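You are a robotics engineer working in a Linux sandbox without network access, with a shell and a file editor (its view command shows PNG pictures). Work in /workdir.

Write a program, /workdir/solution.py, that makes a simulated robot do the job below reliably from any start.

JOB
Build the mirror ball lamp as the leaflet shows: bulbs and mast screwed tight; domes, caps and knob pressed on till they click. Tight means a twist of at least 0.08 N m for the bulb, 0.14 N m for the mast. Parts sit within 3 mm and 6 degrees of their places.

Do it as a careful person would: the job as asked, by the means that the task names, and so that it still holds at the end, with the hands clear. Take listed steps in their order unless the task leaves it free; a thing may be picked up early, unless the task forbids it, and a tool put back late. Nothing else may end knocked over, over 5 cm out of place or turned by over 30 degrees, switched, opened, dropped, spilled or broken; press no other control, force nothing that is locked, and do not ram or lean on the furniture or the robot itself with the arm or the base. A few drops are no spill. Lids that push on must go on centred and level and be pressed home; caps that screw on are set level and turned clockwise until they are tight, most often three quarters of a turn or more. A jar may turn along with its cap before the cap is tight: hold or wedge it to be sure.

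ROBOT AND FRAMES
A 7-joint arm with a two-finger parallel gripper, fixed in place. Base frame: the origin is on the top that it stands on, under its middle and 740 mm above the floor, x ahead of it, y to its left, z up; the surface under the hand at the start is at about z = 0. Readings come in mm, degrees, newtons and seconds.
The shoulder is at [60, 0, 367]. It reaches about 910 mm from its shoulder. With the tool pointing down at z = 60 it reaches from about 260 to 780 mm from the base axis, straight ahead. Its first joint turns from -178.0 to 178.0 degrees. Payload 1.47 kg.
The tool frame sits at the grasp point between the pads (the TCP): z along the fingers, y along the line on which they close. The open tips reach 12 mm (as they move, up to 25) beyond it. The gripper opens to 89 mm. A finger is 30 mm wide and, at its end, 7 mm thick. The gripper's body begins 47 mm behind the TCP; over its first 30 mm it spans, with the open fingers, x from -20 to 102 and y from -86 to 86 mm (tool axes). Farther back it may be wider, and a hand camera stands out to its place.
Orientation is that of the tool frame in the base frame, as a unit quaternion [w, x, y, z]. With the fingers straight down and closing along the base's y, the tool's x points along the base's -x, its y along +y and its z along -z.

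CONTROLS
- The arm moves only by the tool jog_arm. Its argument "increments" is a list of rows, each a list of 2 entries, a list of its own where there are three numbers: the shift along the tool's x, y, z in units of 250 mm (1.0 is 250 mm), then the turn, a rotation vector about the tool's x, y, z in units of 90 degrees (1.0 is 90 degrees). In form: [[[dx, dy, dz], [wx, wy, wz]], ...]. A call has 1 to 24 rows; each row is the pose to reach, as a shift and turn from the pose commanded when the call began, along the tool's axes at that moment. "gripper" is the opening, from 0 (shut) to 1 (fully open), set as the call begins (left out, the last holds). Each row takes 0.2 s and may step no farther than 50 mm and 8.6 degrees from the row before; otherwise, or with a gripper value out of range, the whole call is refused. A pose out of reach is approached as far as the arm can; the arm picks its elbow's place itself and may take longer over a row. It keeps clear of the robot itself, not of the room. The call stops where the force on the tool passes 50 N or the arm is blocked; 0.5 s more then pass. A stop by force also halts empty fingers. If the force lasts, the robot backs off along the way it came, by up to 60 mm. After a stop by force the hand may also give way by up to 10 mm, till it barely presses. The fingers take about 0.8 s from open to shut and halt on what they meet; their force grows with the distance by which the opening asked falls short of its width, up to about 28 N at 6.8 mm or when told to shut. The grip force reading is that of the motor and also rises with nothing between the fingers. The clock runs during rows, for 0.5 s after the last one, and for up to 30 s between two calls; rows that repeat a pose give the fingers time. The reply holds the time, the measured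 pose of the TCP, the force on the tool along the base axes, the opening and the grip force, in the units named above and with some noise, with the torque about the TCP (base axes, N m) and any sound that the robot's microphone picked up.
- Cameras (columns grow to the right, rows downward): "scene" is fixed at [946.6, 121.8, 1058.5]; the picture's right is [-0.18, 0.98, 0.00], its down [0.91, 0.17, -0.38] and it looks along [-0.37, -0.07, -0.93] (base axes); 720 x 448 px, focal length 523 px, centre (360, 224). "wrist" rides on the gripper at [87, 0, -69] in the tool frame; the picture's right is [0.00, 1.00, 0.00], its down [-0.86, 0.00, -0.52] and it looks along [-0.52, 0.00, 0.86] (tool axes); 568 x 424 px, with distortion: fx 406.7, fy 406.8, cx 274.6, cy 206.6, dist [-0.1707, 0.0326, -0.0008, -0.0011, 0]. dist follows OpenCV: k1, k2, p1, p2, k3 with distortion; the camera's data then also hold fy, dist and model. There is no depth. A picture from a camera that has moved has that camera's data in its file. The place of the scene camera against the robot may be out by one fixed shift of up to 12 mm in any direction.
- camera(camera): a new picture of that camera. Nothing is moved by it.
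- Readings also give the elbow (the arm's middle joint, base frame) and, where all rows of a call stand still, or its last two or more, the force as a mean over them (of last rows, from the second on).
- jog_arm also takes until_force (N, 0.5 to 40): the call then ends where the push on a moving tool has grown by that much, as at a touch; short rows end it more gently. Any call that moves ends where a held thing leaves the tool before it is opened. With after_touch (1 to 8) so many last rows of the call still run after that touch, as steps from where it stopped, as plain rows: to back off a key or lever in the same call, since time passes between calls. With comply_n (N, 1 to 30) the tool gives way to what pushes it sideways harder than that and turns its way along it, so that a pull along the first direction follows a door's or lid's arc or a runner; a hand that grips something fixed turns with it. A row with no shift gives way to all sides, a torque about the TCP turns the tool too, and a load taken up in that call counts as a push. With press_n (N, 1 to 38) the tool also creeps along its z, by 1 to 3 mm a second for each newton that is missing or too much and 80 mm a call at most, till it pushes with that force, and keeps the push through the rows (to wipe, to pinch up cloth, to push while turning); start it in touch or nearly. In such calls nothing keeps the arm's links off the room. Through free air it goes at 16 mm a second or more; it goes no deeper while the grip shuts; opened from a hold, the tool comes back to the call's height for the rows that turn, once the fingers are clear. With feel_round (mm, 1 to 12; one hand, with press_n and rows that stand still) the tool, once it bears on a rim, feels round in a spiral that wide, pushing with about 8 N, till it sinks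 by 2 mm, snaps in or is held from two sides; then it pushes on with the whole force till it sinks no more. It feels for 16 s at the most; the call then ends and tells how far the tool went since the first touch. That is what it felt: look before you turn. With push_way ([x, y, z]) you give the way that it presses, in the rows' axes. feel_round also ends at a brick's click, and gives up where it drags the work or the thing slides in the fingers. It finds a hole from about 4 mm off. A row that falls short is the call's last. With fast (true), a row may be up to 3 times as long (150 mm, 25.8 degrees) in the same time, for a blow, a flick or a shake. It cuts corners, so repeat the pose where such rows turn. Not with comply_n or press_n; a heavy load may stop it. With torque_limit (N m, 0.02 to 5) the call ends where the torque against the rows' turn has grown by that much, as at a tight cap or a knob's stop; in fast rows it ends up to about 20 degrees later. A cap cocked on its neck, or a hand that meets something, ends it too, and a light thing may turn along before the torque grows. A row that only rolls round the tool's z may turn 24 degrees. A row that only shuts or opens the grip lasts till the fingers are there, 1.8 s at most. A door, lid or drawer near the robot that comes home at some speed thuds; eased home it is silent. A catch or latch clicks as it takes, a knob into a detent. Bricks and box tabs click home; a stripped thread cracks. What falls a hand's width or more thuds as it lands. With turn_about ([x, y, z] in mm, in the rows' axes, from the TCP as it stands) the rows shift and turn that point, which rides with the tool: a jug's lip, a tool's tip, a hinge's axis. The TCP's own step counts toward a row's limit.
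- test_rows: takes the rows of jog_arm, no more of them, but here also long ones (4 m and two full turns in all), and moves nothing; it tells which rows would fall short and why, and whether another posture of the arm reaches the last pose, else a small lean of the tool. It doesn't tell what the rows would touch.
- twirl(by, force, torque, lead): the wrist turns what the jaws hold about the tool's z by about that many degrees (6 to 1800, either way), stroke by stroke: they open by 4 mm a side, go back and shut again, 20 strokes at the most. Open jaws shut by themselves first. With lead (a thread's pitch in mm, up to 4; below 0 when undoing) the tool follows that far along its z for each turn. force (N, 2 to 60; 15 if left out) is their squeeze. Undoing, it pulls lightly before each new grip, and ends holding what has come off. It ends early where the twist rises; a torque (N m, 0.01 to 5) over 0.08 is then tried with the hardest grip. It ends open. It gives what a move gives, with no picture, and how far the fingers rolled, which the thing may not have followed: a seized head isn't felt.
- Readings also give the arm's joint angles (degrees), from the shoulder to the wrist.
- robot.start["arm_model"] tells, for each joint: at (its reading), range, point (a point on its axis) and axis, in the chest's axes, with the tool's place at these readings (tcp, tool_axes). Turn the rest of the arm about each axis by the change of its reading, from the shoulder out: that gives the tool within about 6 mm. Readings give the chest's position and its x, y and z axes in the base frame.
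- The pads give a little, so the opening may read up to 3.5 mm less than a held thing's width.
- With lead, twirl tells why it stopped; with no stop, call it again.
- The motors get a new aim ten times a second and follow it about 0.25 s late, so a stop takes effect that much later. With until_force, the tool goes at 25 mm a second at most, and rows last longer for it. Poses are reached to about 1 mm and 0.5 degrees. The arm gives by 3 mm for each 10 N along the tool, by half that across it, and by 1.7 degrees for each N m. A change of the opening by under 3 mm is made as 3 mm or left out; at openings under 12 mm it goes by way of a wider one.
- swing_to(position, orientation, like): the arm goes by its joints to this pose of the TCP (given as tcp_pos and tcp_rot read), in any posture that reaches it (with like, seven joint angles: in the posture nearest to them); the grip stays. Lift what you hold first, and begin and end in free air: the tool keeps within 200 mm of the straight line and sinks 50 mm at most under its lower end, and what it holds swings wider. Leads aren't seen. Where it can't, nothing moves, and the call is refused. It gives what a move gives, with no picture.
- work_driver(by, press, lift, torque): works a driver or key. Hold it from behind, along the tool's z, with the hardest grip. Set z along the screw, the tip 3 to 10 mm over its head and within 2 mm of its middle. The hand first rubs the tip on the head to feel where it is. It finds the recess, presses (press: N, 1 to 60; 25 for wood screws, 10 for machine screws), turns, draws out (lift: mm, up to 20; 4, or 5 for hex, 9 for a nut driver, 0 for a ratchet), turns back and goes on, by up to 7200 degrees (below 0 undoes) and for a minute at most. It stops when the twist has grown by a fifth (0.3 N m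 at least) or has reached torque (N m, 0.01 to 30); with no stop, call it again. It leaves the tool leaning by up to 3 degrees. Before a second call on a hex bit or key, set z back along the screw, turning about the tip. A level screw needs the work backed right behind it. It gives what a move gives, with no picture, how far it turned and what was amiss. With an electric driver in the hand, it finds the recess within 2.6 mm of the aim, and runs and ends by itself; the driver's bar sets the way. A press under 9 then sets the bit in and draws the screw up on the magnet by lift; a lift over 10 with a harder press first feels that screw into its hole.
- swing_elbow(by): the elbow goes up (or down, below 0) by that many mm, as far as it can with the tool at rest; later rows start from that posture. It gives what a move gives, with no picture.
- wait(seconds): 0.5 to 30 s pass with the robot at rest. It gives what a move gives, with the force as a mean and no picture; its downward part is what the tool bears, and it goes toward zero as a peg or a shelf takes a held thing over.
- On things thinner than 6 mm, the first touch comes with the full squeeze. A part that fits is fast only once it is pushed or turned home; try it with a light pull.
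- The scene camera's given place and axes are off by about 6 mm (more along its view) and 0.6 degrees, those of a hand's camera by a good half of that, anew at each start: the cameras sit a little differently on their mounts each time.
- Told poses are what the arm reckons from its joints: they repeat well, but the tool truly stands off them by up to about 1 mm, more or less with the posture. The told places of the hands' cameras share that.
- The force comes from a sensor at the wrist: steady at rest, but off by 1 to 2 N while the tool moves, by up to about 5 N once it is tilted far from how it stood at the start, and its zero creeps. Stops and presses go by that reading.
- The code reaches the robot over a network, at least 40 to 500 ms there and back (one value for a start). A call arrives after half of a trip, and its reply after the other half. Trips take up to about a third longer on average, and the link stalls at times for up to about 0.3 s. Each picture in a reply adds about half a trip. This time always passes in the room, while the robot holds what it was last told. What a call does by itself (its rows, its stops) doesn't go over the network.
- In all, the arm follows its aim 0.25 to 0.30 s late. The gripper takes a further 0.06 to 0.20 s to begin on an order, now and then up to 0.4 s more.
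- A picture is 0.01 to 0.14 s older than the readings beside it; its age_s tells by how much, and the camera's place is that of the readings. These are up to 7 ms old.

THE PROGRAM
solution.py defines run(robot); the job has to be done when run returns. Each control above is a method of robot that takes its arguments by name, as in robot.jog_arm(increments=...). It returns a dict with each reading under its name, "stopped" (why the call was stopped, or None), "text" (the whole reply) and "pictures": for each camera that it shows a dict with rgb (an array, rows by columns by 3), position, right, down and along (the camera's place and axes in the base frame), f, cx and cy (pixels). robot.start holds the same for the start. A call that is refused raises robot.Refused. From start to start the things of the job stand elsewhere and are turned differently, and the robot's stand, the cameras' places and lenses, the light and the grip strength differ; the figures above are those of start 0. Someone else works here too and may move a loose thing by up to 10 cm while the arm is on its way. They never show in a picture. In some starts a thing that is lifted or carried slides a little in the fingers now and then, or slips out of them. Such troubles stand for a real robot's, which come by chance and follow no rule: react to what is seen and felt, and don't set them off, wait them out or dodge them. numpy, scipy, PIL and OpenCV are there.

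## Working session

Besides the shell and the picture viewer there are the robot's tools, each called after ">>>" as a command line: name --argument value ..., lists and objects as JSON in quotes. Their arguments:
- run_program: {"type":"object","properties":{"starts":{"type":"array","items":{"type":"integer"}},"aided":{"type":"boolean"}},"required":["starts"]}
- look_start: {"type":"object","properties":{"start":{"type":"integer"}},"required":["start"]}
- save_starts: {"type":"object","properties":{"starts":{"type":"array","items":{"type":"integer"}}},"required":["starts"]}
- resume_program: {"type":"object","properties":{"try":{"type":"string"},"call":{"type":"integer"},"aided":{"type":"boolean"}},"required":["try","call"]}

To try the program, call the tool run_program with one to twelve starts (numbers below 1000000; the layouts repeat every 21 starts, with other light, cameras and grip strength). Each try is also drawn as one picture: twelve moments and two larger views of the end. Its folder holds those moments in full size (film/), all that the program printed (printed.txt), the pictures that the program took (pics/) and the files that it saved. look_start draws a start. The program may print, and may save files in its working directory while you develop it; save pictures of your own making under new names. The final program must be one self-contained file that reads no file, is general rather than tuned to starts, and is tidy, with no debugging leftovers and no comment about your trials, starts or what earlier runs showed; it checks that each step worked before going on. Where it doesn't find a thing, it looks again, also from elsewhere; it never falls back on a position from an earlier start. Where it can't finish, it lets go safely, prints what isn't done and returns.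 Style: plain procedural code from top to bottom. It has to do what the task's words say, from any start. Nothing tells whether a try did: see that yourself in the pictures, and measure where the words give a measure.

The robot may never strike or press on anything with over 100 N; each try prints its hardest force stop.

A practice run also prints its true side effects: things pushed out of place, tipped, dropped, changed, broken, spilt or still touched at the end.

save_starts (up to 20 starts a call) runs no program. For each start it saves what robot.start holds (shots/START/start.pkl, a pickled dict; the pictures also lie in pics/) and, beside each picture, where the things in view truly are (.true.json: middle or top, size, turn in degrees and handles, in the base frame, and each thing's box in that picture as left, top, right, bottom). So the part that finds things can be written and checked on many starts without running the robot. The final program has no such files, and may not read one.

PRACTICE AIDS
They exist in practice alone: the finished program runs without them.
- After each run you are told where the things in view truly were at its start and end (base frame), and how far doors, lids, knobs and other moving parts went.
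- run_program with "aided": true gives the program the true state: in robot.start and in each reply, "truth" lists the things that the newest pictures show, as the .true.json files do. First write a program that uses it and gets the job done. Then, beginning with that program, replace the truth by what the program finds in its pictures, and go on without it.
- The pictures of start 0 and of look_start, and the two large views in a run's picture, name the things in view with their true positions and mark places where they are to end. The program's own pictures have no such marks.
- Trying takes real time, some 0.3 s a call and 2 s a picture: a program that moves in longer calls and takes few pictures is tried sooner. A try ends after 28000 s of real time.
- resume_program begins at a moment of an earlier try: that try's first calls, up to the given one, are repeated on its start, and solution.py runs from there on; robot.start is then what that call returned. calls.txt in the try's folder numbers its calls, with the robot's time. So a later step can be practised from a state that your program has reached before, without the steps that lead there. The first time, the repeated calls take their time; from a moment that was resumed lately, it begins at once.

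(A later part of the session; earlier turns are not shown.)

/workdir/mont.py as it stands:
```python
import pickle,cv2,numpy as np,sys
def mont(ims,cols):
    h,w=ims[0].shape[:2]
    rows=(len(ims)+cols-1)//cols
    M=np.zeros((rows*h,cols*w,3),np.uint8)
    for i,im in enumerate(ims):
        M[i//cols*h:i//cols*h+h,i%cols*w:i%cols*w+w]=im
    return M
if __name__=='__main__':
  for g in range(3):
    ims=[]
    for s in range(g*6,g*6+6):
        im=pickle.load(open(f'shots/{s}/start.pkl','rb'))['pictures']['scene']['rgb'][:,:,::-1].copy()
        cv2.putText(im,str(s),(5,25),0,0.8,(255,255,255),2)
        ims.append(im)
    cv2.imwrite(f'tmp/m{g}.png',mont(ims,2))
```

>>> run_program --starts '[0,1,2,3,4,5,6,7,8,9,10]' --aided true

```text
start 0: the program ran to its end; ended at 61 s after 35 calls; force stops 0; side effects: none; picture: runs/008_start0/film.png
truly, at the start (base frame, mm): lamp base middle [518.0, 152.0, 33.0], turned 48.0 degrees; reflector middle [420.0, -124.0, 8.0], turned 40.0 degrees; reflector middle [485.0, -183.0, 8.0], turned -52.0 degrees; reflector middle [348.0, 199.0, 8.0], turned 41.0 degrees; reflector middle [338.0, -225.0, 8.0], turned -22.0 degrees; fuse middle [679.0, 96.0, 21.0], turned 45.0 degrees; collar middle [701.0, 190.0, 7.0], turned 160.0 degrees; mirror ball middle [683.0, 315.0, 45.0], turned 44.0 degrees; bulb middle [605.0, -78.0, 13.0], turned 2.0 degrees; red dome middle [425.0, 295.0, 25.0], turned 68.0 degrees; bulb middle [292.0, -31.0, 13.0], turned 145.0 degrees; yellow dome middle [548.0, 495.0, 25.0], turned -127.0 degrees; bulb middle [700.0, 18.0, 13.0], turned -50.0 degrees; green dome middle [385.0, -2.0, 25.0], turned -13.0 degrees; bulb middle [559.0, -121.0, 13.0], turned -57.0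 degrees; blue dome middle [264.0, -165.0, 25.0], turned 68.0 degrees
truly, at the end (base frame, mm): lamp base middle [518.0, 152.0, 33.0], turned 48.0 degrees; reflector middle [420.0, -124.0, 8.0], turned 40.0 degrees; reflector middle [485.0, -183.0, 8.0], turned -52.0 degrees; reflector middle [348.0, 199.0, 8.0], turned 41.0 degrees; reflector middle [338.0, -225.0, 8.0], turned -22.0 degrees; fuse middle [679.0, 96.0, 21.0], turned 45.0 degrees; collar middle [701.0, 190.0, 7.0], turned 160.0 degrees; mirror ball middle [683.0, 315.0, 45.0], turned 44.0 degrees; bulb middle [605.0, -78.0, 13.0], turned 2.0 degrees; red dome middle [425.0, 295.0, 25.0], turned 68.0 degrees; bulb middle [292.0, -31.0, 13.0], turned 145.0 degrees; yellow dome middle [548.0, 495.0, 25.0], turned -127.0 degrees; bulb middle [700.0, 18.0, 13.0], turned -50.0 degrees; green dome middle [385.0, -2.0, 25.0], turned -13.0 degrees; bulb middle [559.0, -121.0, 13.0], turned -57.0 degrees; blue dome middle [264.0, -165.0, 25.0], turned 68.0 degrees
[  36.7] survey views 7 1735

start 1: the program ran to its end; ended at 70 s after 40 calls; force stops 0; side effects: none; picture: runs/008_start1/film.png
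truly, at the start (base frame, mm): lamp base middle [495.0, 141.0, 33.0], turned 45.0 degrees; reflector middle [456.0, -49.0, 8.0], turned -56.0 degrees; reflector middle [423.0, -232.0, 8.0], turned -168.0 degrees; reflector middle [279.0, -179.0, 8.0], turned 39.0 degrees; reflector middle [399.0, -120.0, 8.0], turned 15.0 degrees; fuse middle [700.0, 99.0, 21.0], turned 45.0 degrees; collar middle [664.0, 250.0, 7.0], turned -150.0 degrees; mirror ball middle [688.0, 491.0, 45.0], turned -78.0 degrees; bulb middle [592.0, -70.0, 13.0], turned -24.0 degrees; red dome middle [320.0, 94.0, 38.0], turned 48.0 degrees; bulb middle [687.0, 170.0, 13.0], turned -4.0 degrees; yellow dome middle [801.0, 225.0, 25.0], turned 9.0 degrees; bulb middle [496.0, -175.0, 13.0], turned -27.0 degrees; green dome middle [301.0, -93.0, 38.0], turned 25.0 degrees; bulb middle [593.0, 258.0, 13.0], turned 27.0 degrees; blue dome middle [381.0, 13.0, 25.0], turned -106.0 degrees
truly, at the end (base frame, mm): lamp base middle [495.0, 141.0, 33.0], turned 45.0 degrees; reflector middle [456.0, -49.0, 8.0], turned -56.0 degrees; reflector middle [423.0, -232.0, 8.0], turned -168.0 degrees; reflector middle [399.0, -120.0, 8.0], turned 15.0 degrees; fuse middle [700.0, 99.0, 21.0], turned 45.0 degrees; collar middle [664.0, 250.0, 7.0], turned -150.0 degrees; mirror ball middle [688.0, 491.0, 45.0], turned -78.0 degrees; bulb middle [592.0, -70.0, 13.0], turned -24.0 degrees; red dome middle [320.0, 94.0, 38.0], turned 48.0 degrees; bulb middle [687.0, 170.0, 13.0], turned -4.0 degrees; yellow dome middle [801.0, 225.0, 25.0], turned 9.0 degrees; bulb middle [496.0, -175.0, 13.0], turned -27.0 degrees; green dome middle [301.0, -93.0, 38.0], turned 25.0 degrees; bulb middle [593.0, 258.0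, 13.0], turned 27.0 degrees; blue dome middle [381.0, 13.0, 25.0], turned -106.0 degrees; fuse cap middle [766.0, 302.0, 14.0], turned 165.0 degrees
[  44.4] survey views 8 1605

start 2: the program ran to its end; ended at 73 s after 39 calls; force stops 0; side effects: none; picture: runs/008_start2/film.png
truly, at the start (base frame, mm): lamp base middle [479.0, 188.0, 33.0], turned -139.0 degrees; reflector middle [268.0, -84.0, 8.0], turned -116.0 degrees; reflector middle [515.0, 18.0, 8.0], turned 159.0 degrees; reflector middle [245.0, 25.0, 8.0], turned -62.0 degrees; reflector middle [438.0, -238.0, 8.0], turned -11.0 degrees; fuse middle [627.0, 6.0, 21.0], turned 50.0 degrees; collar middle [672.0, 313.0, 7.0], turned 132.0 degrees; mirror ball middle [711.0, 227.0, 45.0], turned 37.0 degrees; bulb middle [454.0, -20.0, 13.0], turned -154.0 degrees; red dome middle [240.0, -215.0, 25.0], turned -72.0 degrees; bulb middle [717.0, 41.0, 13.0], turned -77.0 degrees; yellow dome middle [575.0, 360.0, 25.0], turned -77.0 degrees; bulb middle [595.0, 83.0, 13.0], turned -4.0 degrees; green dome middle [381.0, -98.0, 25.0], turned -11.0 degrees; bulb middle [650.0, 106.0, 13.0], turned 31.0 degrees; blue dome middle [326.0, -12.0, 25.0], turned -7.0 degrees
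truly, at the end (base frame, mm): lamp base middle [479.0, 188.0, 33.0], turned -139.0 degrees; reflector middle [268.0, -84.0, 8.0], turned -116.0 degrees; reflector middle [515.0, 18.0, 8.0], turned 159.0 degrees; reflector middle [245.0, 25.0, 8.0], turned -62.0 degrees; reflector middle [438.0, -238.0, 8.0], turned -11.0 degrees; fuse middle [627.0, 6.0, 21.0], turned 50.0 degrees; collar middle [672.0, 313.0, 7.0], turned 132.0 degrees; mirror ball middle [711.0, 227.0, 45.0], turned 37.0 degrees; bulb middle [454.0, -20.0, 13.0], turned -154.0 degrees; red dome middle [240.0, -215.0, 25.0], turned -72.0 degrees; bulb middle [717.0, 41.0, 13.0], turned -77.0 degrees; yellow dome middle [575.0, 360.0, 25.0], turned -77.0 degrees; bulb middle [595.0, 83.0, 13.0], turned -4.0 degrees; green dome middle [381.0, -98.0, 25.0], turned -11.0 degrees; bulb middle [650.0, 106.0, 13.0], turned 31.0 degrees; blue dome middle [326.0, -12.0, 25.0], turned -7.0 degrees
[  43.4] survey views 8 1655

start 3: the program ran to its end; ended at 63 s after 38 calls; force stops 0; side effects: none; picture: runs/008_start3/film.png
truly, at the start (base frame, mm): lamp base middle [318.0, -370.0, 33.0], turned 86.0 degrees; reflector middle [508.0, -654.0, 8.0], turned 147.0 degrees; reflector middle [421.0, -719.0, 8.0], turned 177.0 degrees; reflector middle [394.0, -528.0, 8.0], turned 5.0 degrees; reflector middle [421.0, -650.0, 8.0], turned 162.0 degrees; fuse middle [475.0, -235.0, 21.0], turned 90.0 degrees; collar middle [362.0, 27.0, 7.0], turned -166.0 degrees; mirror ball middle [206.0, -10.0, 45.0], turned 16.0 degrees; bulb middle [505.0, -533.0, 13.0], turned 60.0 degrees; red dome middle [225.0, -562.0, 38.0], turned 97.0 degrees; bulb middle [165.0, -454.0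, 13.0], turned -40.0 degrees; yellow dome middle [187.0, -198.0, 25.0], turned -27.0 degrees; bulb middle [497.0, -77.0, 13.0], turned -3.0 degrees; green dome middle [333.0, -629.0, 25.0], turned 42.0 degrees; bulb middle [332.0, -215.0, 13.0], turned -9.0 degrees; blue dome middle [324.0, -533.0, 38.0], turned 90.0 degrees
truly, at the end (base frame, mm): lamp base middle [318.0, -370.0, 33.0], turned 86.0 degrees; reflector middle [508.0, -654.0, 8.0], turned 147.0 degrees; reflector middle [421.0, -719.0, 8.0], turned 177.0 degrees; reflector middle [394.0, -528.0, 8.0], turned 5.0 degrees; reflector middle [421.0, -650.0, 8.0], turned 162.0 degrees; fuse middle [475.0, -235.0, 21.0], turned 90.0 degrees; collar middle [362.0, 27.0, 7.0], turned -166.0 degrees; mirror ball middle [206.0, -10.0, 45.0], turned 16.0 degrees; bulb middle [505.0, -533.0, 13.0], turned 60.0 degrees; red dome middle [225.0, -562.0, 38.0], turned 97.0 degrees; bulb middle [165.0, -454.0, 13.0], turned -40.0 degrees; yellow dome middle [187.0, -198.0, 25.0], turned -27.0 degrees; bulb middle [497.0, -77.0, 13.0], turned -3.0 degrees; green dome middle [333.0, -629.0, 25.0], turned 42.0 degrees; bulb middle [332.0, -215.0, 13.0], turned -9.0 degrees; blue dome middle [324.0, -533.0, 38.0], turned 90.0 degrees
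[  42.9] survey views 8 2051

start 4: the program ran to its end; ended at 67 s after 40 calls; force stops 0; side effects: none; picture: runs/008_start4/film.png
truly, at the start (base frame, mm): lamp base middle [456.0, 80.0, 33.0], turned 150.0 degrees; reflector middle [409.0, -203.0, 8.0], turned 40.0 degrees; reflector middle [337.0, -268.0, 8.0], turned 39.0 degrees; reflector middle [392.0, -300.0, 8.0], turned -29.0 degrees; reflector middle [236.0, -355.0, 8.0], turned -155.0 degrees; fuse middle [665.0, -7.0, 21.0], turned 45.0 degrees; collar middle [752.0, 60.0, 7.0], turned 141.0 degrees; mirror ball middle [620.0, 191.0, 45.0], turned -130.0 degrees; bulb middle [265.0, -133.0, 13.0], turned 41.0 degrees; bulb middle [723.0, -27.0, 13.0], turned -52.0 degrees; yellow dome middle [739.0, 304.0, 25.0], turned -104.0 degrees; bulb middle [669.0, 113.0, 13.0], turned 35.0 degrees; green dome middle [210.0, -64.0, 38.0], turned 43.0 degrees; bulb middle [590.0, -189.0, 11.0], turned -45.0 degrees; blue dome middle [356.0, -71.0, 38.0], turned 21.0 degrees; fuse cap middle [868.0, 198.0, 14.0], turned -116.0 degrees
truly, at the end (base frame, mm): lamp base middle [456.0, 80.0, 33.0], turned 150.0 degrees; reflector middle [409.0, -203.0, 8.0], turned 40.0 degrees; reflector middle [337.0, -268.0, 8.0], turned 39.0 degrees; reflector middle [392.0, -300.0, 8.0], turned -29.0 degrees; reflector middle [236.0, -355.0, 8.0], turned -155.0 degrees; fuse middle [665.0, -7.0, 21.0], turned 45.0 degrees; collar middle [752.0, 60.0, 7.0], turned 141.0 degrees; mirror ball middle [620.0, 191.0, 45.0], turned -130.0 degrees; bulb middle [265.0, -133.0, 13.0], turned 41.0 degrees; red dome middle [260.0, 22.0, 25.0], turned -146.0 degrees; bulb middle [723.0, -27.0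, 13.0], turned -52.0 degrees; yellow dome middle [739.0, 304.0, 25.0], turned -104.0 degrees; bulb middle [669.0, 113.0, 13.0], turned 35.0 degrees; bulb middle [590.0, -189.0, 11.0], turned -45.0 degrees; blue dome middle [356.0, -71.0, 38.0], turned 21.0 degrees; fuse cap middle [868.0, 198.0, 14.0], turned -116.0 degrees
[  45.2] survey views 8 1904

start 5: the program ran to its end; ended at 58 s after 38 calls; force stops 0; side effects: none; picture: runs/008_start5/film.png
truly, at the start (base frame, mm): lamp base middle [460.0, 177.0, 33.0], turned 45.0 degrees; reflector middle [416.0, -124.0, 8.0], turned 109.0 degrees; reflector middle [253.0, -108.0, 8.0], turned -17.0 degrees; reflector middle [261.0, -23.0, 8.0], turned 139.0 degrees; reflector middle [332.0, -44.0, 8.0], turned 54.0 degrees; collar middle [609.0, 462.0, 7.0], turned 53.0 degrees; mirror ball middle [772.0, 381.0, 45.0], turned 57.0 degrees; bulb middle [216.0, -159.0, 13.0], turned -126.0 degrees; red dome middle [250.0, 139.0, 38.0], turned 29.0 degrees; bulb middle [455.0, -19.0, 13.0], turned -32.0 degrees; yellow dome middle [561.0, 368.0, 25.0], turned -148.0 degrees; bulb middle [699.0, 203.0, 13.0], turned 116.0 degrees; green dome middle [335.0, 54.0, 25.0], turned -136.0 degrees; bulb middle [635.0, 295.0, 13.0], turned 35.0 degrees; blue dome middle [335.0, -240.0, 25.0], turned 44.0 degrees; fuse cap middle [824.0, 234.0, 14.0], turned -87.0 degrees
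truly, at the end (base frame, mm): lamp base middle [460.0, 177.0, 33.0], turned 45.0 degrees; reflector middle [416.0, -124.0, 8.0], turned 109.0 degrees; reflector middle [253.0, -108.0, 8.0], turned -17.0 degrees; reflector middle [261.0, -23.0, 8.0], turned 139.0 degrees; reflector middle [332.0, -44.0, 8.0], turned 54.0 degrees; fuse middle [680.0, 116.0, 21.0], turned 45.0 degrees; collar middle [609.0, 462.0, 7.0], turned 53.0 degrees; mirror ball middle [772.0, 381.0, 45.0], turned 57.0 degrees; bulb middle [216.0, -159.0, 13.0], turned -126.0 degrees; red dome middle [250.0, 139.0, 38.0], turned 29.0 degrees; bulb middle [455.0, -19.0, 13.0], turned -32.0 degrees; yellow dome middle [561.0, 368.0, 25.0], turned -148.0 degrees; bulb middle [699.0, 203.0, 13.0], turned 116.0 degrees; green dome middle [335.0, 54.0, 25.0], turned -136.0 degrees; bulb middle [635.0, 295.0, 13.0], turned 35.0 degrees; blue dome middle [335.0, -240.0, 25.0], turned 44.0 degrees
[  36.4] survey views 8 1876

start 6: the program ran to its end; ended at 72 s after 40 calls; force stops 0; side effects: none; picture: runs/008_start6/film.png
truly, at the start (base frame, mm): lamp base middle [460.0, 177.0, 33.0], turned 45.0 degrees; reflector middle [417.0, -98.0, 8.0], turned 104.0 degrees; reflector middle [474.0, -140.0, 8.0], turned -12.0 degrees; reflector middle [380.0, -193.0, 8.0], turned 22.0 degrees; reflector middle [223.0, -169.0, 8.0], turned -21.0 degrees; fuse middle [651.0, 143.0, 21.0], turned 47.0 degrees; collar middle [639.0, 21.0, 7.0], turned -34.0 degrees; mirror ball middle [533.0, 360.0, 45.0], turned -5.0 degrees; bulb middle [412.0, 25.0, 13.0], turned 59.0 degrees; red dome middle [245.0, 91.0, 25.0], turned 19.0 degrees; bulb middle [315.0, 221.0, 13.0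], turned 42.0 degrees; yellow dome middle [787.0, 234.0, 25.0], turned 93.0 degrees; bulb middle [362.0, -54.0, 13.0], turned 157.0 degrees; bulb middle [338.0, -125.0, 13.0], turned 39.0 degrees; blue dome middle [323.0, 34.0, 25.0], turned 2.0 degrees; fuse cap middle [820.0, 348.0, 14.0], turned 129.0 degrees
truly, at the end (base frame, mm): lamp base middle [460.0, 177.0, 33.0], turned 45.0 degrees; reflector middle [417.0, -98.0, 8.0], turned 104.0 degrees; reflector middle [474.0, -140.0, 8.0], turned -12.0 degrees; reflector middle [380.0, -193.0, 8.0], turned 22.0 degrees; fuse middle [651.0, 143.0, 21.0], turned 47.0 degrees; collar middle [639.0, 21.0, 7.0], turned -34.0 degrees; mirror ball middle [533.0, 360.0, 45.0], turned -5.0 degrees; bulb middle [412.0, 25.0, 13.0], turned 59.0 degrees; red dome middle [245.0, 91.0, 25.0], turned 19.0 degrees; bulb middle [315.0, 221.0, 13.0], turned 42.0 degrees; yellow dome middle [787.0, 234.0, 25.0], turned 93.0 degrees; bulb middle [362.0, -54.0, 13.0], turned 157.0 degrees; bulb middle [338.0, -125.0, 13.0], turned 39.0 degrees; blue dome middle [323.0, 34.0, 25.0], turned 2.0 degrees; fuse cap middle [820.0, 348.0, 14.0], turned 129.0 degrees; speed knob middle [632.0, 376.0, 10.0], turned -48.0 degrees
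[  46.9] survey views 9 1927

start 7: the program ran to its end; ended at 69 s after 45 calls; force stops 0; side effects: none; picture: runs/008_start7/film.png
truly, at the start (base frame, mm): lamp base middle [522.0, 72.0, 33.0], turned -35.0 degrees; reflector middle [490.0, -206.0, 8.0], turned 46.0 degrees; reflector middle [542.0, -244.0, 8.0], turned -87.0 degrees; reflector middle [419.0, -159.0, 8.0], turned 136.0 degrees; reflector middle [478.0, -284.0, 8.0], turned 170.0 degrees; fuse middle [735.0, -7.0, 21.0], turned 45.0 degrees; collar middle [698.0, 306.0, 7.0], turned -151.0 degrees; mirror ball middle [660.0, 203.0, 45.0], turned 44.0 degrees; bulb middle [399.0, -68.0, 13.0], turned 5.0 degrees; red dome middle [339.0, 6.0, 25.0], turned -120.0 degrees; bulb middle [624.0, -211.0, 13.0], turned -60.0 degrees; yellow dome middle [555.0, 360.0, 25.0], turned -105.0 degrees; bulb middle [630.0, -41.0, 13.0], turned -135.0 degrees; green dome middle [352.0, -295.0, 25.0], turned 100.0 degrees; bulb middle [739.0, 61.0, 13.0], turned -65.0 degrees; blue dome middle [270.0, -75.0, 25.0], turned -143.0 degrees
truly, at the end (base frame, mm): lamp base middle [522.0, 72.0, 33.0], turned -35.0 degrees; reflector middle [490.0, -206.0, 8.0], turned 46.0 degrees; reflector middle [542.0, -244.0, 8.0], turned -87.0 degrees; reflector middle [419.0, -159.0, 8.0], turned 136.0 degrees; reflector middle [478.0, -284.0, 8.0], turned 170.0 degrees; fuse middle [735.0, -7.0, 21.0], turned 45.0 degrees; collar middle [698.0, 306.0, 7.0], turned -151.0 degrees; mirror ball middle [660.0, 203.0, 45.0], turned 44.0 degrees; bulb middle [399.0, -68.0, 13.0], turned 5.0 degrees; red dome middle [339.0, 6.0, 25.0], turned -120.0 degrees; bulb middle [624.0, -211.0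, 13.0], turned -60.0 degrees; yellow dome middle [555.0, 360.0, 25.0], turned -105.0 degrees; bulb middle [630.0, -41.0, 13.0], turned -135.0 degrees; green dome middle [352.0, -295.0, 25.0], turned 100.0 degrees; bulb middle [739.0, 61.0, 13.0], turned -65.0 degrees; blue dome middle [270.0, -75.0, 25.0], turned -143.0 degrees
[  42.1] survey views 10 2175

start 8: the program ran to its end; ended at 68 s after 38 calls; force stops 0; side effects: none; picture: runs/008_start8/film.png
truly, at the start (base frame, mm): lamp base middle [495.0, 141.0, 33.0], turned 45.0 degrees; reflector middle [447.0, -124.0, 8.0], turned -137.0 degrees; reflector middle [324.0, -95.0, 8.0], turned -48.0 degrees; reflector middle [376.0, -160.0, 8.0], turned -179.0 degrees; reflector middle [299.0, 100.0, 8.0], turned -71.0 degrees; fuse middle [707.0, 114.0, 21.0], turned 42.0 degrees; collar middle [716.0, 368.0, 7.0], turned 24.0 degrees; mirror ball middle [813.0, 333.0, 45.0], turned 69.0 degrees; bulb middle [714.0, 37.0, 13.0], turned -89.0 degrees; red dome middle [350.0, 231.0, 25.0], turned 43.0 degrees; bulb middle [336.0, -230.0, 13.0], turned 113.0 degrees; yellow dome middle [627.0, 459.0, 25.0], turned -180.0 degrees; bulb middle [621.0, -41.0, 13.0], turned 156.0 degrees; green dome middle [245.0, -50.0, 38.0], turned 29.0 degrees; bulb middle [671.0, 304.0, 13.0], turned 32.0 degrees; blue dome middle [390.0, -46.0, 25.0], turned -63.0 degrees
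truly, at the end (base frame, mm): lamp base middle [495.0, 141.0, 33.0], turned 45.0 degrees; reflector middle [447.0, -124.0, 8.0], turned -137.0 degrees; reflector middle [324.0, -95.0, 8.0], turned -48.0 degrees; reflector middle [376.0, -160.0, 8.0], turned -179.0 degrees; reflector middle [299.0, 100.0, 8.0], turned -71.0 degrees; fuse middle [707.0, 114.0, 21.0], turned 42.0 degrees; collar middle [716.0, 368.0, 7.0], turned 24.0 degrees; mirror ball middle [813.0, 333.0, 45.0], turned 69.0 degrees; bulb middle [714.0, 37.0, 13.0], turned -89.0 degrees; red dome middle [350.0, 231.0, 25.0], turned 43.0 degrees; bulb middle [336.0, -230.0, 13.0], turned 113.0 degrees; yellow dome middle [627.0, 459.0, 25.0], turned -180.0 degrees; bulb middle [621.0, -41.0, 13.0], turned 156.0 degrees; green dome middle [245.0, -50.0, 38.0], turned 29.0 degrees; bulb middle [671.0, 304.0, 13.0], turned 32.0 degrees; blue dome middle [390.0, -46.0, 25.0], turned -63.0 degrees
[  41.5] survey views 8 2238

start 9: the program ran to its end; ended at 66 s after 39 calls; force stops 0; side effects: none; picture: runs/008_start9/film.png
truly, at the start (base frame, mm): lamp base middle [460.0, 106.0, 33.0], turned 45.0 degrees; reflector middle [442.0, -227.0, 8.0], turned -85.0 degrees; reflector middle [385.0, -277.0, 8.0], turned -62.0 degrees; reflector middle [190.0, -194.0, 8.0], turned 35.0 degrees; reflector middle [245.0, 76.0, 8.0], turned -174.0 degrees; fuse middle [676.0, 121.0, 21.0], turned 49.0 degrees; collar middle [806.0, 205.0, 7.0], turned 67.0 degrees; mirror ball middle [646.0, 443.0, 45.0], turned 43.0 degrees; bulb middle [335.0, -241.0, 13.0], turned 134.0 degrees; red dome middle [286.0, -4.0, 25.0], turned -58.0 degrees; bulb middle [701.0, 18.0,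 13.0], turned 111.0 degrees; yellow dome middle [494.0, 302.0, 25.0], turned 178.0 degrees; bulb middle [755.0, 153.0, 13.0], turned 152.0 degrees; green dome middle [258.0, -130.0, 25.0], turned 47.0 degrees; bulb middle [496.0, -174.0, 13.0], turned -21.0 degrees; blue dome middle [407.0, -141.0, 25.0], turned 136.0 degrees
truly, at the end (base frame, mm): lamp base middle [460.0, 106.0, 33.0], turned 45.0 degrees; reflector middle [442.0, -227.0, 8.0], turned -85.0 degrees; reflector middle [385.0, -277.0, 8.0], turned -62.0 degrees; reflector middle [190.0, -194.0, 8.0], turned 35.0 degrees; reflector middle [245.0, 76.0, 8.0], turned -174.0 degrees; fuse middle [676.0, 121.0, 21.0], turned 49.0 degrees; collar middle [806.0, 205.0, 7.0], turned 67.0 degrees; mirror ball middle [646.0, 443.0, 45.0], turned 43.0 degrees; bulb middle [335.0, -241.0, 13.0], turned 134.0 degrees; red dome middle [286.0, -4.0, 25.0], turned -58.0 degrees; bulb middle [701.0, 18.0, 13.0], turned 111.0 degrees; yellow dome middle [494.0, 302.0, 25.0], turned 178.0 degrees; bulb middle [755.0, 153.0, 13.0], turned 152.0 degrees; green dome middle [258.0, -130.0, 25.0], turned 47.0 degrees; bulb middle [496.0, -174.0, 13.0], turned -21.0 degrees; blue dome middle [407.0, -141.0, 25.0], turned 136.0 degrees
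[  38.6] survey views 8 2084

start 10: the program ran to its end; ended at 56 s after 40 calls; force stops 0; side effects: none; picture: runs/008_start10/film.png
truly, at the start (base frame, mm): lamp base middle [318.0, -389.0, 33.0], turned -45.0 degrees; reflector middle [40.0, -400.0, 8.0], turned 82.0 degrees; reflector middle [110.0, -211.0, 8.0], turned 3.0 degrees; reflector middle [62.0, -281.0, 8.0], turned 120.0 degrees; reflector middle [-2.0, -327.0, 8.0], turned -101.0 degrees; collar middle [186.0, -598.0, 7.0], turned 44.0 degrees; mirror ball middle [519.0, -438.0, 45.0], turned 151.0 degrees; bulb middle [286.0, -548.0, 13.0], turned 44.0 degrees; red dome middle [283.0, -196.0, 25.0], turned 113.0 degrees; bulb middle [73.0, -470.0, 13.0], turned -150.0 degrees; yellow dome middle [489.0, -556.0, 25.0], turned -141.0 degrees; bulb middle [146.0, -342.0, 13.0], turned -148.0 degrees; green dome middle [-83.0, -262.0, 25.0], turned 93.0 degrees; bulb middle [383.0, -579.0, 13.0], turned 79.0 degrees; blue dome middle [181.0, -126.0, 25.0], turned 93.0 degrees; fuse cap middle [451.0, -731.0, 14.0], turned 30.0 degrees
truly, at the end (base frame, mm): lamp base middle [318.0, -389.0, 33.0], turned -45.0 degrees; reflector middle [40.0, -400.0, 8.0], turned 82.0 degrees; reflector middle [110.0, -211.0, 8.0], turned 3.0 degrees; reflector middle [62.0, -281.0, 8.0], turned 120.0 degrees; reflector middle [-2.0, -327.0, 8.0], turned -101.0 degrees; fuse middle [276.0, -594.0, 21.0], turned -45.0 degrees; collar middle [186.0, -598.0, 7.0], turned 44.0 degrees; mirror ball middle [519.0, -438.0, 45.0], turned 151.0 degrees; bulb middle [286.0, -548.0, 13.0], turned 44.0 degrees; red dome middle [283.0, -196.0, 25.0], turned 113.0 degrees; bulb middle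 [73.0, -470.0, 13.0], turned -150.0 degrees; yellow dome middle [489.0, -556.0, 25.0], turned -141.0 degrees; bulb middle [146.0, -342.0, 13.0], turned -148.0 degrees; green dome middle [-83.0, -262.0, 25.0], turned 93.0 degrees; bulb middle [383.0, -579.0, 13.0], turned 79.0 degrees; blue dome middle [181.0, -126.0, 25.0], turned 93.0 degrees
[  33.0] survey views 9 2162
```

>>> run_program --starts '[11,12,13,14,15,16,17,18,19,20]' --aided true

```text
start 11: the program crashed; ended at 13 s after 8 calls; force stops 0; side effects: none; picture: runs/009_start11/film.png
truly, at the start (base frame, mm): lamp base middle [530.0, -35.0, 33.0], turned 135.0 degrees; reflector middle [839.0, -123.0, 8.0], turned 83.0 degrees; reflector middle [781.0, -59.0, 8.0], turned 139.0 degrees; reflector middle [806.0, -315.0, 8.0], turned -179.0 degrees; reflector middle [868.0, -58.0, 8.0], turned 44.0 degrees; fuse middle [573.0, 170.0, 21.0], turned 135.0 degrees; collar middle [542.0, 218.0, 7.0], turned 38.0 degrees; mirror ball middle [435.0, 240.0, 45.0], turned -115.0 degrees; bulb middle [474.0, -173.0, 13.0], turned 8.0 degrees; red dome middle [587.0, -215.0, 25.0], turned -146.0 degrees; bulb middle [693.0, -97.0, 13.0], turned -8.0 degrees; yellow dome middle [258.0, 30.0, 25.0], turned 145.0 degrees; bulb middle [480.0, 142.0, 13.0], turned -44.0 degrees; green dome middle [635.0, -316.0, 38.0], turned 136.0 degrees; bulb middle [648.0, 204.0, 13.0], turned 3.0 degrees; blue dome middle [731.0, -171.0, 25.0], turned 130.0 degrees
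truly, at the end (base frame, mm): lamp base middle [530.0, -35.0, 33.0], turned 135.0 degrees; reflector middle [839.0, -123.0, 8.0], turned 83.0 degrees; reflector middle [781.0, -59.0, 8.0], turned 139.0 degrees; reflector middle [806.0, -315.0, 8.0], turned -179.0 degrees; reflector middle [868.0, -58.0, 8.0], turned 44.0 degrees; fuse middle [573.0, 170.0, 21.0], turned 135.0 degrees; collar middle [542.0, 218.0, 7.0], turned 38.0 degrees; mirror ball middle [435.0, 240.0, 45.0], turned -115.0 degrees; bulb middle [474.0, -173.0, 13.0], turned 8.0 degrees; red dome middle [587.0, -215.0, 25.0], turned -146.0 degrees; bulb middle [693.0, -97.0, 13.0], turned -8.0 degrees; yellow dome middle [258.0, 30.0, 25.0], turned 145.0 degrees; bulb middle [480.0, 142.0, 13.0], turned -44.0 degrees; green dome middle [635.0, -316.0, 38.0], turned 136.0 degrees; bulb middle [648.0, 204.0, 13.0], turned 3.0 degrees; blue dome middle [731.0, -171.0, 25.0], turned 130.0 degrees
Traceback (most recent call last):
  File "solution.py", line 758, in follow
    reply = swing(robot, goal)
  File "solution.py", line 709, in swing
    return note(robot.swing_to(position=target[:3, 3].tolist(), orientation=[w, x, y, z], like=joints.tolist()))
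                ~~~~~~~~~~~~~~^^^^^^^^^^^^^^^^^^^^^^^^^^^^^^^^^^^^^^^^^^^^^^^^^^^^^^^^^^^^^^^^^^^^^^^^^^^^^^^^^
Refused: it found no way there; nothing moved

During handling of the above exception, another exception occurred:

Traceback (most recent call last):
  File "solution.py", line 879, in run
    n = sum(1 for v in survey(robot, cells))
  File "solution.py", line 879, in <genexpr>
    n = sum(1 for v in survey(robot, cells))
                       ~~~~~~^^^^^^^^^^^^^^
  File "solution.py", line 840, in survey
    travel(robot, joints[best])
    ~~~~~~^^^^^^^^^^^^^^^^^^^^^
  File "solution.py", line 768, in travel
    follow(robot, goal)
    ~~~~~~^^^^^^^^^^^^^
  File "solution.py", line 760, in follow
    raise Trouble(f"the arm would not go there: {refusal}")
<run_path>.Trouble: the arm would not go there: it found no way there; nothing moved

start 12: the program ran to its end; ended at 50 s after 37 calls; force stops 0; side effects: none; picture: runs/009_start12/film.png
truly, at the start (base frame, mm): lamp base middle [413.0, 162.0, 33.0], turned 46.0 degrees; reflector middle [200.0, -174.0, 8.0], turned -77.0 degrees; reflector middle [400.0, -41.0, 8.0], turned -48.0 degrees; reflector middle [283.0, -120.0, 8.0], turned 159.0 degrees; reflector middle [355.0, -94.0, 8.0], turned -139.0 degrees; fuse middle [629.0, 99.0, 21.0], turned 45.0 degrees; collar middle [623.0, 250.0, 7.0], turned 162.0 degrees; mirror ball middle [513.0, 337.0, 45.0], turned 69.0 degrees; bulb middle [673.0, 198.0, 13.0], turned 28.0 degrees; red dome middle [288.0, -230.0, 25.0], turned -136.0 degrees; bulb middle [459.0, 0.0, 13.0], turned -26.0 degrees; yellow dome middle [524.0, 486.0, 25.0], turned -174.0 degrees; bulb middle [419.0, -145.0, 13.0], turned -127.0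 degrees; green dome middle [207.0, 51.0, 25.0], turned -126.0 degrees; bulb middle [745.0, 102.0, 11.0], turned -58.0 degrees; blue dome middle [329.0, -5.0, 25.0], turned 132.0 degrees
truly, at the end (base frame, mm): lamp base middle [413.0, 162.0, 33.0], turned 46.0 degrees; reflector middle [200.0, -174.0, 8.0], turned -77.0 degrees; reflector middle [400.0, -41.0, 8.0], turned -48.0 degrees; reflector middle [283.0, -120.0, 8.0], turned 159.0 degrees; reflector middle [355.0, -94.0, 8.0], turned -139.0 degrees; fuse middle [629.0, 99.0, 21.0], turned 45.0 degrees; collar middle [623.0, 250.0, 7.0], turned 162.0 degrees; mirror ball middle [513.0, 337.0, 45.0], turned 69.0 degrees; bulb middle [673.0, 198.0, 13.0], turned 28.0 degrees; red dome middle [288.0, -230.0, 25.0], turned -136.0 degrees; bulb middle [459.0, 0.0, 13.0], turned -26.0 degrees; yellow dome middle [524.0, 486.0, 25.0], turned -174.0 degrees; bulb middle [419.0, -145.0, 13.0], turned -127.0 degrees; green dome middle [207.0, 51.0, 25.0], turned -126.0 degrees; bulb middle [745.0, 102.0, 11.0], turned -58.0 degrees; blue dome middle [329.0, -5.0, 25.0], turned 132.0 degrees
[  27.0] survey views 8 1588

start 13: the program ran to its end; ended at 65 s after 36 calls; force stops 0; side effects: none; picture: runs/009_start13/film.png
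truly, at the start (base frame, mm): lamp base middle [424.0, 141.0, 33.0], turned 45.0 degrees; reflector middle [286.0, -245.0, 8.0], turned -50.0 degrees; reflector middle [326.0, 12.0, 8.0], turned -83.0 degrees; reflector middle [577.0, -41.0, 8.0], turned -51.0 degrees; reflector middle [391.0, -93.0, 8.0], turned -157.0 degrees; fuse middle [629.0, 99.0, 21.0], turned 45.0 degrees; collar middle [744.0, 289.0, 7.0], turned 100.0 degrees; mirror ball middle [730.0, 176.0, 45.0], turned -56.0 degrees; bulb middle [479.0, 26.0, 13.0], turned 158.0 degrees; red dome middle [246.0, 66.0, 25.0], turned -157.0 degrees; bulb middle [571.0, 114.0, 13.0], turned 111.0 degrees; yellow dome middle [613.0, 298.0, 25.0], turned 160.0 degrees; bulb middle [529.0, 69.0, 13.0], turned 112.0 degrees; green dome middle [435.0, -169.0, 25.0], turned -154.0 degrees; bulb middle [566.0, 228.0, 13.0], turned 15.0 degrees; blue dome middle [197.0, -227.0, 25.0], turned 25.0 degrees
truly, at the end (base frame, mm): lamp base middle [424.0, 141.0, 33.0], turned 45.0 degrees; reflector middle [286.0, -245.0, 8.0], turned -50.0 degrees; reflector middle [326.0, 12.0, 8.0], turned -83.0 degrees; reflector middle [577.0, -41.0, 8.0], turned -51.0 degrees; reflector middle [391.0, -93.0, 8.0], turned -157.0 degrees; fuse middle [629.0, 99.0, 21.0], turned 45.0 degrees; collar middle [744.0, 289.0, 7.0], turned 100.0 degrees; mirror ball middle [730.0, 176.0, 45.0], turned -56.0 degrees; bulb middle [479.0, 26.0, 13.0], turned 158.0 degrees; red dome middle [246.0, 66.0, 25.0], turned -157.0 degrees; bulb middle [571.0, 114.0, 13.0], turned 111.0 degrees; yellow dome middle [613.0, 298.0, 25.0], turned 160.0 degrees; bulb middle [529.0, 69.0, 13.0], turned 112.0 degrees; green dome middle [435.0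, -169.0, 25.0], turned -154.0 degrees; bulb middle [566.0, 228.0, 13.0], turned 15.0 degrees; blue dome middle [197.0, -227.0, 25.0], turned 25.0 degrees
[  42.4] survey views 7 1602

start 14: the program ran to its end; ended at 59 s after 36 calls; force stops 0; side effects: none; picture: runs/009_start14/film.png
truly, at the start (base frame, mm): lamp base middle [468.0, 204.0, 33.0], turned 135.0 degrees; reflector middle [410.0, 33.0, 8.0], turned -149.0 degrees; reflector middle [350.0, -21.0, 8.0], turned 26.0 degrees; reflector middle [387.0, -182.0, 8.0], turned -93.0 degrees; reflector middle [324.0, -110.0, 8.0], turned -49.0 degrees; fuse middle [671.0, 138.0, 21.0], turned 46.0 degrees; collar middle [809.0, 291.0, 7.0], turned -27.0 degrees; mirror ball middle [798.0, 413.0, 45.0], turned -55.0 degrees; bulb middle [208.0, -131.0, 13.0], turned 46.0 degrees; red dome middle [423.0, -70.0, 25.0], turned -152.0 degrees; bulb middle [247.0, -216.0, 13.0], turned -118.0 degrees; yellow dome middle [688.0, 234.0, 25.0], turned -57.0 degrees; bulb middle [480.0, -141.0, 13.0], turned -36.0 degrees; green dome middle [234.0, -43.0, 38.0], turned 11.0 degrees; bulb middle [723.0, 99.0, 13.0], turned 152.0 degrees; blue dome middle [305.0, 132.0, 25.0], turned -143.0 degrees
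truly, at the end (base frame, mm): lamp base middle [468.0, 204.0, 33.0], turned 135.0 degrees; reflector middle [410.0, 33.0, 8.0], turned -149.0 degrees; reflector middle [350.0, -21.0, 8.0], turned 26.0 degrees; reflector middle [387.0, -182.0, 8.0], turned -93.0 degrees; reflector middle [324.0, -110.0, 8.0], turned -49.0 degrees; collar middle [809.0, 291.0, 7.0], turned -27.0 degrees; mirror ball middle [798.0, 413.0, 45.0], turned -55.0 degrees; bulb middle [208.0, -131.0, 13.0], turned 46.0 degrees; red dome middle [423.0, -70.0, 25.0], turned -152.0 degrees; bulb middle [247.0, -216.0, 13.0], turned -118.0 degrees; yellow dome middle [688.0, 234.0, 25.0], turned -57.0 degrees; bulb middle [480.0, -141.0, 13.0], turned -36.0 degrees; green dome middle [234.0, -43.0, 38.0], turned 11.0 degrees; bulb middle [723.0, 99.0, 13.0], turned 152.0 degrees; blue dome middle [305.0, 132.0, 25.0], turned -143.0 degrees; fuse cap middle [734.0, 311.0, 14.0], turned -150.0 degrees
[  38.1] survey views 7 1923

start 15: the program ran to its end; ended at 56 s after 37 calls; force stops 0; side effects: none; picture: runs/009_start15/film.png
truly, at the start (base frame, mm): lamp base middle [424.0, 141.0, 33.0], turned 45.0 degrees; reflector middle [303.0, 33.0, 8.0], turned -105.0 degrees; reflector middle [341.0, -209.0, 8.0], turned -171.0 degrees; reflector middle [378.0, -45.0, 8.0], turned -35.0 degrees; reflector middle [386.0, -153.0, 8.0], turned -58.0 degrees; fuse middle [669.0, 189.0, 21.0], turned 47.0 degrees; collar middle [514.0, 465.0, 7.0], turned 45.0 degrees; mirror ball middle [638.0, 524.0, 45.0], turned -137.0 degrees; bulb middle [272.0, 149.0, 13.0], turned -31.0 degrees; red dome middle [192.0, 48.0, 38.0], turned 58.0 degrees; bulb middle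 [332.0, 252.0, 13.0], turned 93.0 degrees; yellow dome middle [528.0, 313.0, 25.0], turned -149.0 degrees; bulb middle [610.0, 1.0, 13.0], turned 16.0 degrees; green dome middle [239.0, -44.0, 25.0], turned -12.0 degrees; bulb middle [744.0, 148.0, 13.0], turned -45.0 degrees; blue dome middle [215.0, -236.0, 25.0], turned 179.0 degrees
truly, at the end (base frame, mm): lamp base middle [424.0, 141.0, 33.0], turned 45.0 degrees; reflector middle [303.0, 33.0, 8.0], turned -105.0 degrees; reflector middle [341.0, -209.0, 8.0], turned -171.0 degrees; reflector middle [378.0, -45.0, 8.0], turned -35.0 degrees; reflector middle [386.0, -153.0, 8.0], turned -58.0 degrees; fuse middle [669.0, 189.0, 21.0], turned 47.0 degrees; collar middle [514.0, 465.0, 7.0], turned 45.0 degrees; mirror ball middle [638.0, 524.0, 45.0], turned -137.0 degrees; bulb middle [272.0, 149.0, 13.0], turned -31.0 degrees; red dome middle [192.0, 48.0, 38.0], turned 58.0 degrees; bulb middle [332.0, 252.0, 13.0], turned 93.0 degrees; yellow dome middle [528.0, 313.0, 25.0], turned -149.0 degrees; bulb middle [610.0, 1.0, 13.0], turned 16.0 degrees; green dome middle [239.0, -44.0, 25.0], turned -12.0 degrees; bulb middle [744.0, 148.0, 13.0], turned -45.0 degrees; blue dome middle [215.0, -236.0, 25.0], turned 179.0 degrees
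[  37.5] survey views 8 1908

start 16: the program ran to its end; ended at 55 s after 38 calls; force stops 0; side effects: none; picture: runs/009_start16/film.png
truly, at the start (base frame, mm): lamp base middle [451.0, 225.0, 33.0], turned -49.0 degrees; reflector middle [401.0, -6.0, 8.0], turned 134.0 degrees; reflector middle [274.0, -150.0, 8.0], turned 61.0 degrees; reflector middle [328.0, 16.0, 8.0], turned 28.0 degrees; reflector middle [385.0, -120.0, 8.0], turned 74.0 degrees; fuse middle [673.0, 203.0, 21.0], turned 42.0 degrees; collar middle [477.0, 441.0, 7.0], turned 133.0 degrees; mirror ball middle [772.0, 321.0, 45.0], turned -22.0 degrees; bulb middle [541.0, 32.0, 13.0], turned -42.0 degrees; red dome middle [238.0, 155.0, 25.0], turned 32.0 degrees; bulb middle [326.0, -87.0, 13.0], turned -110.0 degrees; yellow dome middle [532.0, 586.0, 25.0], turned -64.0 degrees; bulb middle [458.0, -51.0, 13.0], turned -59.0 degrees; green dome middle [232.0, -5.0, 38.0], turned 41.0 degrees; bulb middle [641.0, 357.0, 13.0], turned -176.0 degrees; blue dome middle [273.0, 75.0, 38.0], turned 66.0 degrees
truly, at the end (base frame, mm): lamp base middle [451.0, 225.0, 33.0], turned -49.0 degrees; reflector middle [401.0, -6.0, 8.0], turned 134.0 degrees; reflector middle [274.0, -150.0, 8.0], turned 61.0 degrees; reflector middle [328.0, 16.0, 8.0], turned 28.0 degrees; reflector middle [385.0, -120.0, 8.0], turned 74.0 degrees; collar middle [477.0, 441.0, 7.0], turned 133.0 degrees; mirror ball middle [772.0, 321.0, 45.0], turned -22.0 degrees; bulb middle [541.0, 32.0, 13.0], turned -42.0 degrees; red dome middle [238.0, 155.0, 25.0], turned 32.0 degrees; bulb middle [326.0, -87.0, 13.0], turned -110.0 degrees; yellow dome middle [532.0, 586.0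, 25.0], turned -64.0 degrees; bulb middle [458.0, -51.0, 13.0], turned -59.0 degrees; green dome middle [232.0, -5.0, 38.0], turned 41.0 degrees; bulb middle [641.0, 357.0, 13.0], turned -176.0 degrees; blue dome middle [273.0, 75.0, 38.0], turned 66.0 degrees; fuse cap middle [548.0, 330.0, 14.0], turned 57.0 degrees
[  34.0] survey views 7 1798

start 17: the program ran to its end; ended at 62 s after 41 calls; force stops 0; side effects: none; picture: runs/009_start17/film.png
truly, at the start (base frame, mm): lamp base middle [389.0, 106.0, 33.0], turned 45.0 degrees; reflector middle [231.0, -45.0, 8.0], turned 63.0 degrees; reflector middle [225.0, -232.0, 8.0], turned -173.0 degrees; reflector middle [310.0, -311.0, 8.0], turned -151.0 degrees; reflector middle [299.0, -183.0, 8.0], turned 65.0 degrees; fuse middle [586.0, 73.0, 21.0], turned 45.0 degrees; collar middle [583.0, 373.0, 7.0], turned -1.0 degrees; mirror ball middle [763.0, 281.0, 45.0], turned 112.0 degrees; bulb middle [314.0, -73.0, 13.0], turned 20.0 degrees; red dome middle [275.0, 209.0, 25.0], turned 167.0 degrees; bulb middle [395.0, -191.0, 13.0], turned 52.0 degrees; yellow dome middle [434.0, 308.0, 25.0], turned 165.0 degrees; bulb middle [483.0, -143.0, 13.0], turned -133.0 degrees; green dome middle [146.0, -157.0, 25.0], turned 176.0 degrees; bulb middle [511.0, 241.0, 13.0], turned -20.0 degrees; blue dome middle [212.0, 40.0, 25.0], turned -137.0 degrees
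truly, at the end (base frame, mm): lamp base middle [389.0, 106.0, 33.0], turned 45.0 degrees; reflector middle [231.0, -45.0, 8.0], turned 63.0 degrees; reflector middle [225.0, -232.0, 8.0], turned -173.0 degrees; reflector middle [310.0, -311.0, 8.0], turned -151.0 degrees; reflector middle [299.0, -183.0, 8.0], turned 65.0 degrees; fuse middle [586.0, 73.0, 21.0], turned 45.0 degrees; collar middle [583.0, 373.0, 7.0], turned -1.0 degrees; mirror ball middle [763.0, 281.0, 45.0], turned 112.0 degrees; bulb middle [314.0, -73.0, 13.0], turned 20.0 degrees; red dome middle [275.0, 209.0, 25.0], turned 167.0 degrees; bulb middle [395.0, -191.0, 13.0], turned 52.0 degrees; yellow dome middle [434.0, 308.0, 25.0], turned 165.0 degrees; bulb middle [483.0, -143.0, 13.0], turned -133.0 degrees; green dome middle [146.0, -157.0, 25.0], turned 176.0 degrees; bulb middle [511.0, 241.0, 13.0], turned -20.0 degrees; blue dome middle [212.0, 40.0, 25.0], turned -137.0 degrees
[  39.2] survey views 9 1896

start 18: the program ran to its end; ended at 54 s after 37 calls; force stops 0; side effects: none; picture: runs/009_start18/film.png
truly, at the start (base frame, mm): lamp base middle [495.0, 212.0, 33.0], turned 45.0 degrees; reflector middle [368.0, -207.0, 8.0], turned -157.0 degrees; reflector middle [318.0, -57.0, 8.0], turned 112.0 degrees; reflector middle [338.0, 78.0, 8.0], turned 39.0 degrees; reflector middle [359.0, -121.0, 8.0], turned 42.0 degrees; collar middle [679.0, 313.0, 7.0], turned 104.0 degrees; mirror ball middle [682.0, 433.0, 45.0], turned -26.0 degrees; bulb middle [380.0, 308.0, 13.0], turned -124.0 degrees; red dome middle [277.0, 133.0, 38.0], turned 17.0 degrees; bulb middle [764.0, 290.0, 13.0], turned -49.0 degrees; yellow dome middle [619.0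, 524.0, 25.0], turned -97.0 degrees; bulb middle [634.0, 41.0, 13.0], turned 124.0 degrees; green dome middle [464.0, -71.0, 25.0], turned 146.0 degrees; bulb middle [459.0, 33.0, 13.0], turned 130.0 degrees; blue dome middle [389.0, 13.0, 38.0], turned 32.0 degrees; fuse cap middle [558.0, 378.0, 14.0], turned 72.0 degrees
truly, at the end (base frame, mm): lamp base middle [495.0, 212.0, 33.0], turned 45.0 degrees; reflector middle [368.0, -207.0, 8.0], turned -157.0 degrees; reflector middle [318.0, -57.0, 8.0], turned 112.0 degrees; reflector middle [338.0, 78.0, 8.0], turned 39.0 degrees; reflector middle [359.0, -121.0, 8.0], turned 42.0 degrees; fuse middle [700.0, 170.0, 21.0], turned 45.0 degrees; collar middle [679.0, 313.0, 7.0], turned 104.0 degrees; mirror ball middle [682.0, 433.0, 45.0], turned -26.0 degrees; bulb middle [380.0, 308.0, 13.0], turned -124.0 degrees; red dome middle [277.0, 133.0, 38.0], turned 17.0 degrees; bulb middle [764.0, 290.0, 13.0], turned -49.0 degrees; yellow dome middle [619.0, 524.0, 25.0], turned -97.0 degrees; bulb middle [634.0, 41.0, 13.0], turned 124.0 degrees; green dome middle [464.0, -71.0, 25.0], turned 146.0 degrees; bulb middle [459.0, 33.0, 13.0], turned 130.0 degrees; blue dome middle [389.0, 13.0, 38.0], turned 32.0 degrees
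[  31.2] survey views 8 1876

start 19: the program ran to its end; ended at 68 s after 39 calls; force stops 0; side effects: none; picture: runs/009_start19/film.png
truly, at the start (base frame, mm): lamp base middle [419.0, 219.0, 33.0], turned 47.0 degrees; reflector middle [492.0, -78.0, 8.0], turned 19.0 degrees; reflector middle [267.0, -48.0, 8.0], turned 58.0 degrees; reflector middle [332.0, 86.0, 8.0], turned 118.0 degrees; reflector middle [330.0, -80.0, 8.0], turned -99.0 degrees; fuse middle [629.0, 170.0, 21.0], turned 45.0 degrees; collar middle [388.0, 392.0, 7.0], turned -161.0 degrees; mirror ball middle [530.0, 563.0, 45.0], turned 21.0 degrees; bulb middle [391.0, 34.0, 13.0], turned 145.0 degrees; red dome middle [230.0, 179.0, 25.0], turned 142.0 degrees; bulb middle [282.0, 48.0, 13.0], turned -41.0 degrees; yellow dome middle [604.0, 445.0, 25.0], turned -150.0 degrees; bulb middle [715.0, 246.0, 13.0], turned -161.0 degrees; green dome middle [207.0, 10.0, 25.0], turned 25.0 degrees; bulb middle [636.0, 237.0, 13.0], turned -48.0 degrees; blue dome middle [291.0, -160.0, 25.0], turned 34.0 degrees
truly, at the end (base frame, mm): lamp base middle [419.0, 219.0, 33.0], turned 47.0 degrees; reflector middle [492.0, -78.0, 8.0], turned 19.0 degrees; reflector middle [267.0, -48.0, 8.0], turned 58.0 degrees; reflector middle [332.0, 86.0, 8.0], turned 118.0 degrees; reflector middle [330.0, -80.0, 8.0], turned -99.0 degrees; fuse middle [629.0, 170.0, 21.0], turned 45.0 degrees; collar middle [388.0, 392.0, 7.0], turned -161.0 degrees; mirror ball middle [530.0, 563.0, 45.0], turned 21.0 degrees; bulb middle [391.0, 34.0, 13.0], turned 145.0 degrees; red dome middle [230.0, 179.0, 25.0], turned 142.0 degrees; bulb middle [282.0, 48.0, 13.0],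 turned -41.0 degrees; yellow dome middle [604.0, 445.0, 25.0], turned -150.0 degrees; bulb middle [715.0, 246.0, 13.0], turned -161.0 degrees; green dome middle [207.0, 10.0, 25.0], turned 25.0 degrees; bulb middle [636.0, 237.0, 13.0], turned -48.0 degrees; blue dome middle [291.0, -160.0, 25.0], turned 34.0 degrees
[  42.0] survey views 8 2138

start 20: the program ran to its end; ended at 55 s after 38 calls; force stops 0; side effects: none; picture: runs/009_start20/film.png
truly, at the start (base frame, mm): lamp base middle [500.0, -150.0, 33.0], turned 0.0 degrees; reflector middle [551.0, -397.0, 8.0], turned -153.0 degrees; reflector middle [96.0, -174.0, 8.0], turned 178.0 degrees; reflector middle [491.0, -8.0, 8.0], turned 144.0 degrees; reflector middle [206.0, -196.0, 8.0], turned 176.0 degrees; collar middle [719.0, -342.0, 7.0], turned -38.0 degrees; mirror ball middle [708.0, -148.0, 45.0], turned 95.0 degrees; bulb middle [353.0, -372.0, 13.0], turned -80.0 degrees; red dome middle [322.0, -29.0, 38.0], turned 5.0 degrees; bulb middle [424.0, -396.0, 13.0], turned -50.0 degrees; yellow dome middle [870.0, -146.0, 25.0], turned 86.0 degrees; bulb middle [711.0, -244.0, 13.0], turned 39.0 degrees; green dome middle [255.0, -304.0, 25.0], turned -24.0 degrees; bulb middle [561.0, -1.0, 13.0], turned -103.0 degrees; blue dome middle [296.0, -131.0, 25.0], turned 66.0 degrees; fuse cap middle [805.0, -354.0, 14.0], turned 31.0 degrees
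truly, at the end (base frame, mm): lamp base middle [500.0, -150.0, 33.0], turned 0.0 degrees; reflector middle [551.0, -397.0, 8.0], turned -153.0 degrees; reflector middle [96.0, -174.0, 8.0], turned 178.0 degrees; reflector middle [491.0, -8.0, 8.0], turned 144.0 degrees; reflector middle [206.0, -196.0, 8.0], turned 176.0 degrees; fuse middle [615.0, -325.0, 21.0], turned 0.0 degrees; collar middle [719.0, -342.0, 7.0], turned -38.0 degrees; mirror ball middle [708.0, -148.0, 45.0], turned 95.0 degrees; bulb middle [353.0, -372.0, 13.0], turned -80.0 degrees; red dome middle [322.0, -29.0, 38.0], turned 5.0 degrees; bulb middle [424.0, -396.0, 13.0], turned -50.0 degrees; yellow dome middle [870.0, -146.0, 25.0], turned 86.0 degrees; bulb middle [711.0, -244.0, 13.0], turned 39.0 degrees; green dome middle [255.0, -304.0, 25.0], turned -24.0 degrees; bulb middle [561.0, -1.0, 13.0], turned -103.0 degrees; blue dome middle [296.0, -131.0, 25.0], turned 66.0 degrees
[  34.2] survey views 8 1796
```

```bash
cd /workdir && cat > tmp/v3.py <<'E'
import pickle,cv2,numpy as np,sys,glob
sys.path.insert(0,'.')
from mont import mont
L=pickle.load(open(glob.glob(f'runs/00[89]_start{sys.argv[1]}/log.pkl')[0],'rb'))
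ims=[e['pic']['rgb'][:,:,::-1] for e in L[1:] if e['tag']!='scene']
cv2.imwrite('tmp/o.png',cv2.resize(mont(ims,4),None,fx=0.8,fy=0.8,interpolation=cv2.INTER_AREA))
E
python3 tmp/v3.py 16; cut -c1-60 runs/009_start16/calls.txt | tr '\n' ';'
```

```text
1 1.0 s jog_arm;2 4.0 s swing_to;3 5.0 s swing_to;4 5.1 s camera;5 6.5 s swing_to;6 8.5 s swing_to;7 8.6 s camera;8 10.9 s swing_to;9 13.1 s swing_to;10 13.2 s camera;11 14.6 s swing_to;12 16.1 s swing_to;13 16.1 s camera;14 18.7 s swing_to;15 21.1 s swing_to;16 23.6 s swing_to;17 23.7 s camera;18 25.1 s swing_to;19 27.5 s swing_to;20 29.9 s swing_to;21 30.1 s camera;22 32.2 s swing_to;23 34.0 s swing_to;24 34.1 s camera;25 34.4 s camera;26 36.0 s swing_to;27 37.0 s swing_to;28 37.1 s camera;29 40.4 s swing_to;30 41.3 s swing_to;31 41.4 s camera;32 43.1 s swing_to;33 46.7 s swing_to;34 46.7 s camera;35 47.9 s swing_to;36 53.7 s swing_to;37 54.7 s swing_to;38 54.8 s camera;
```

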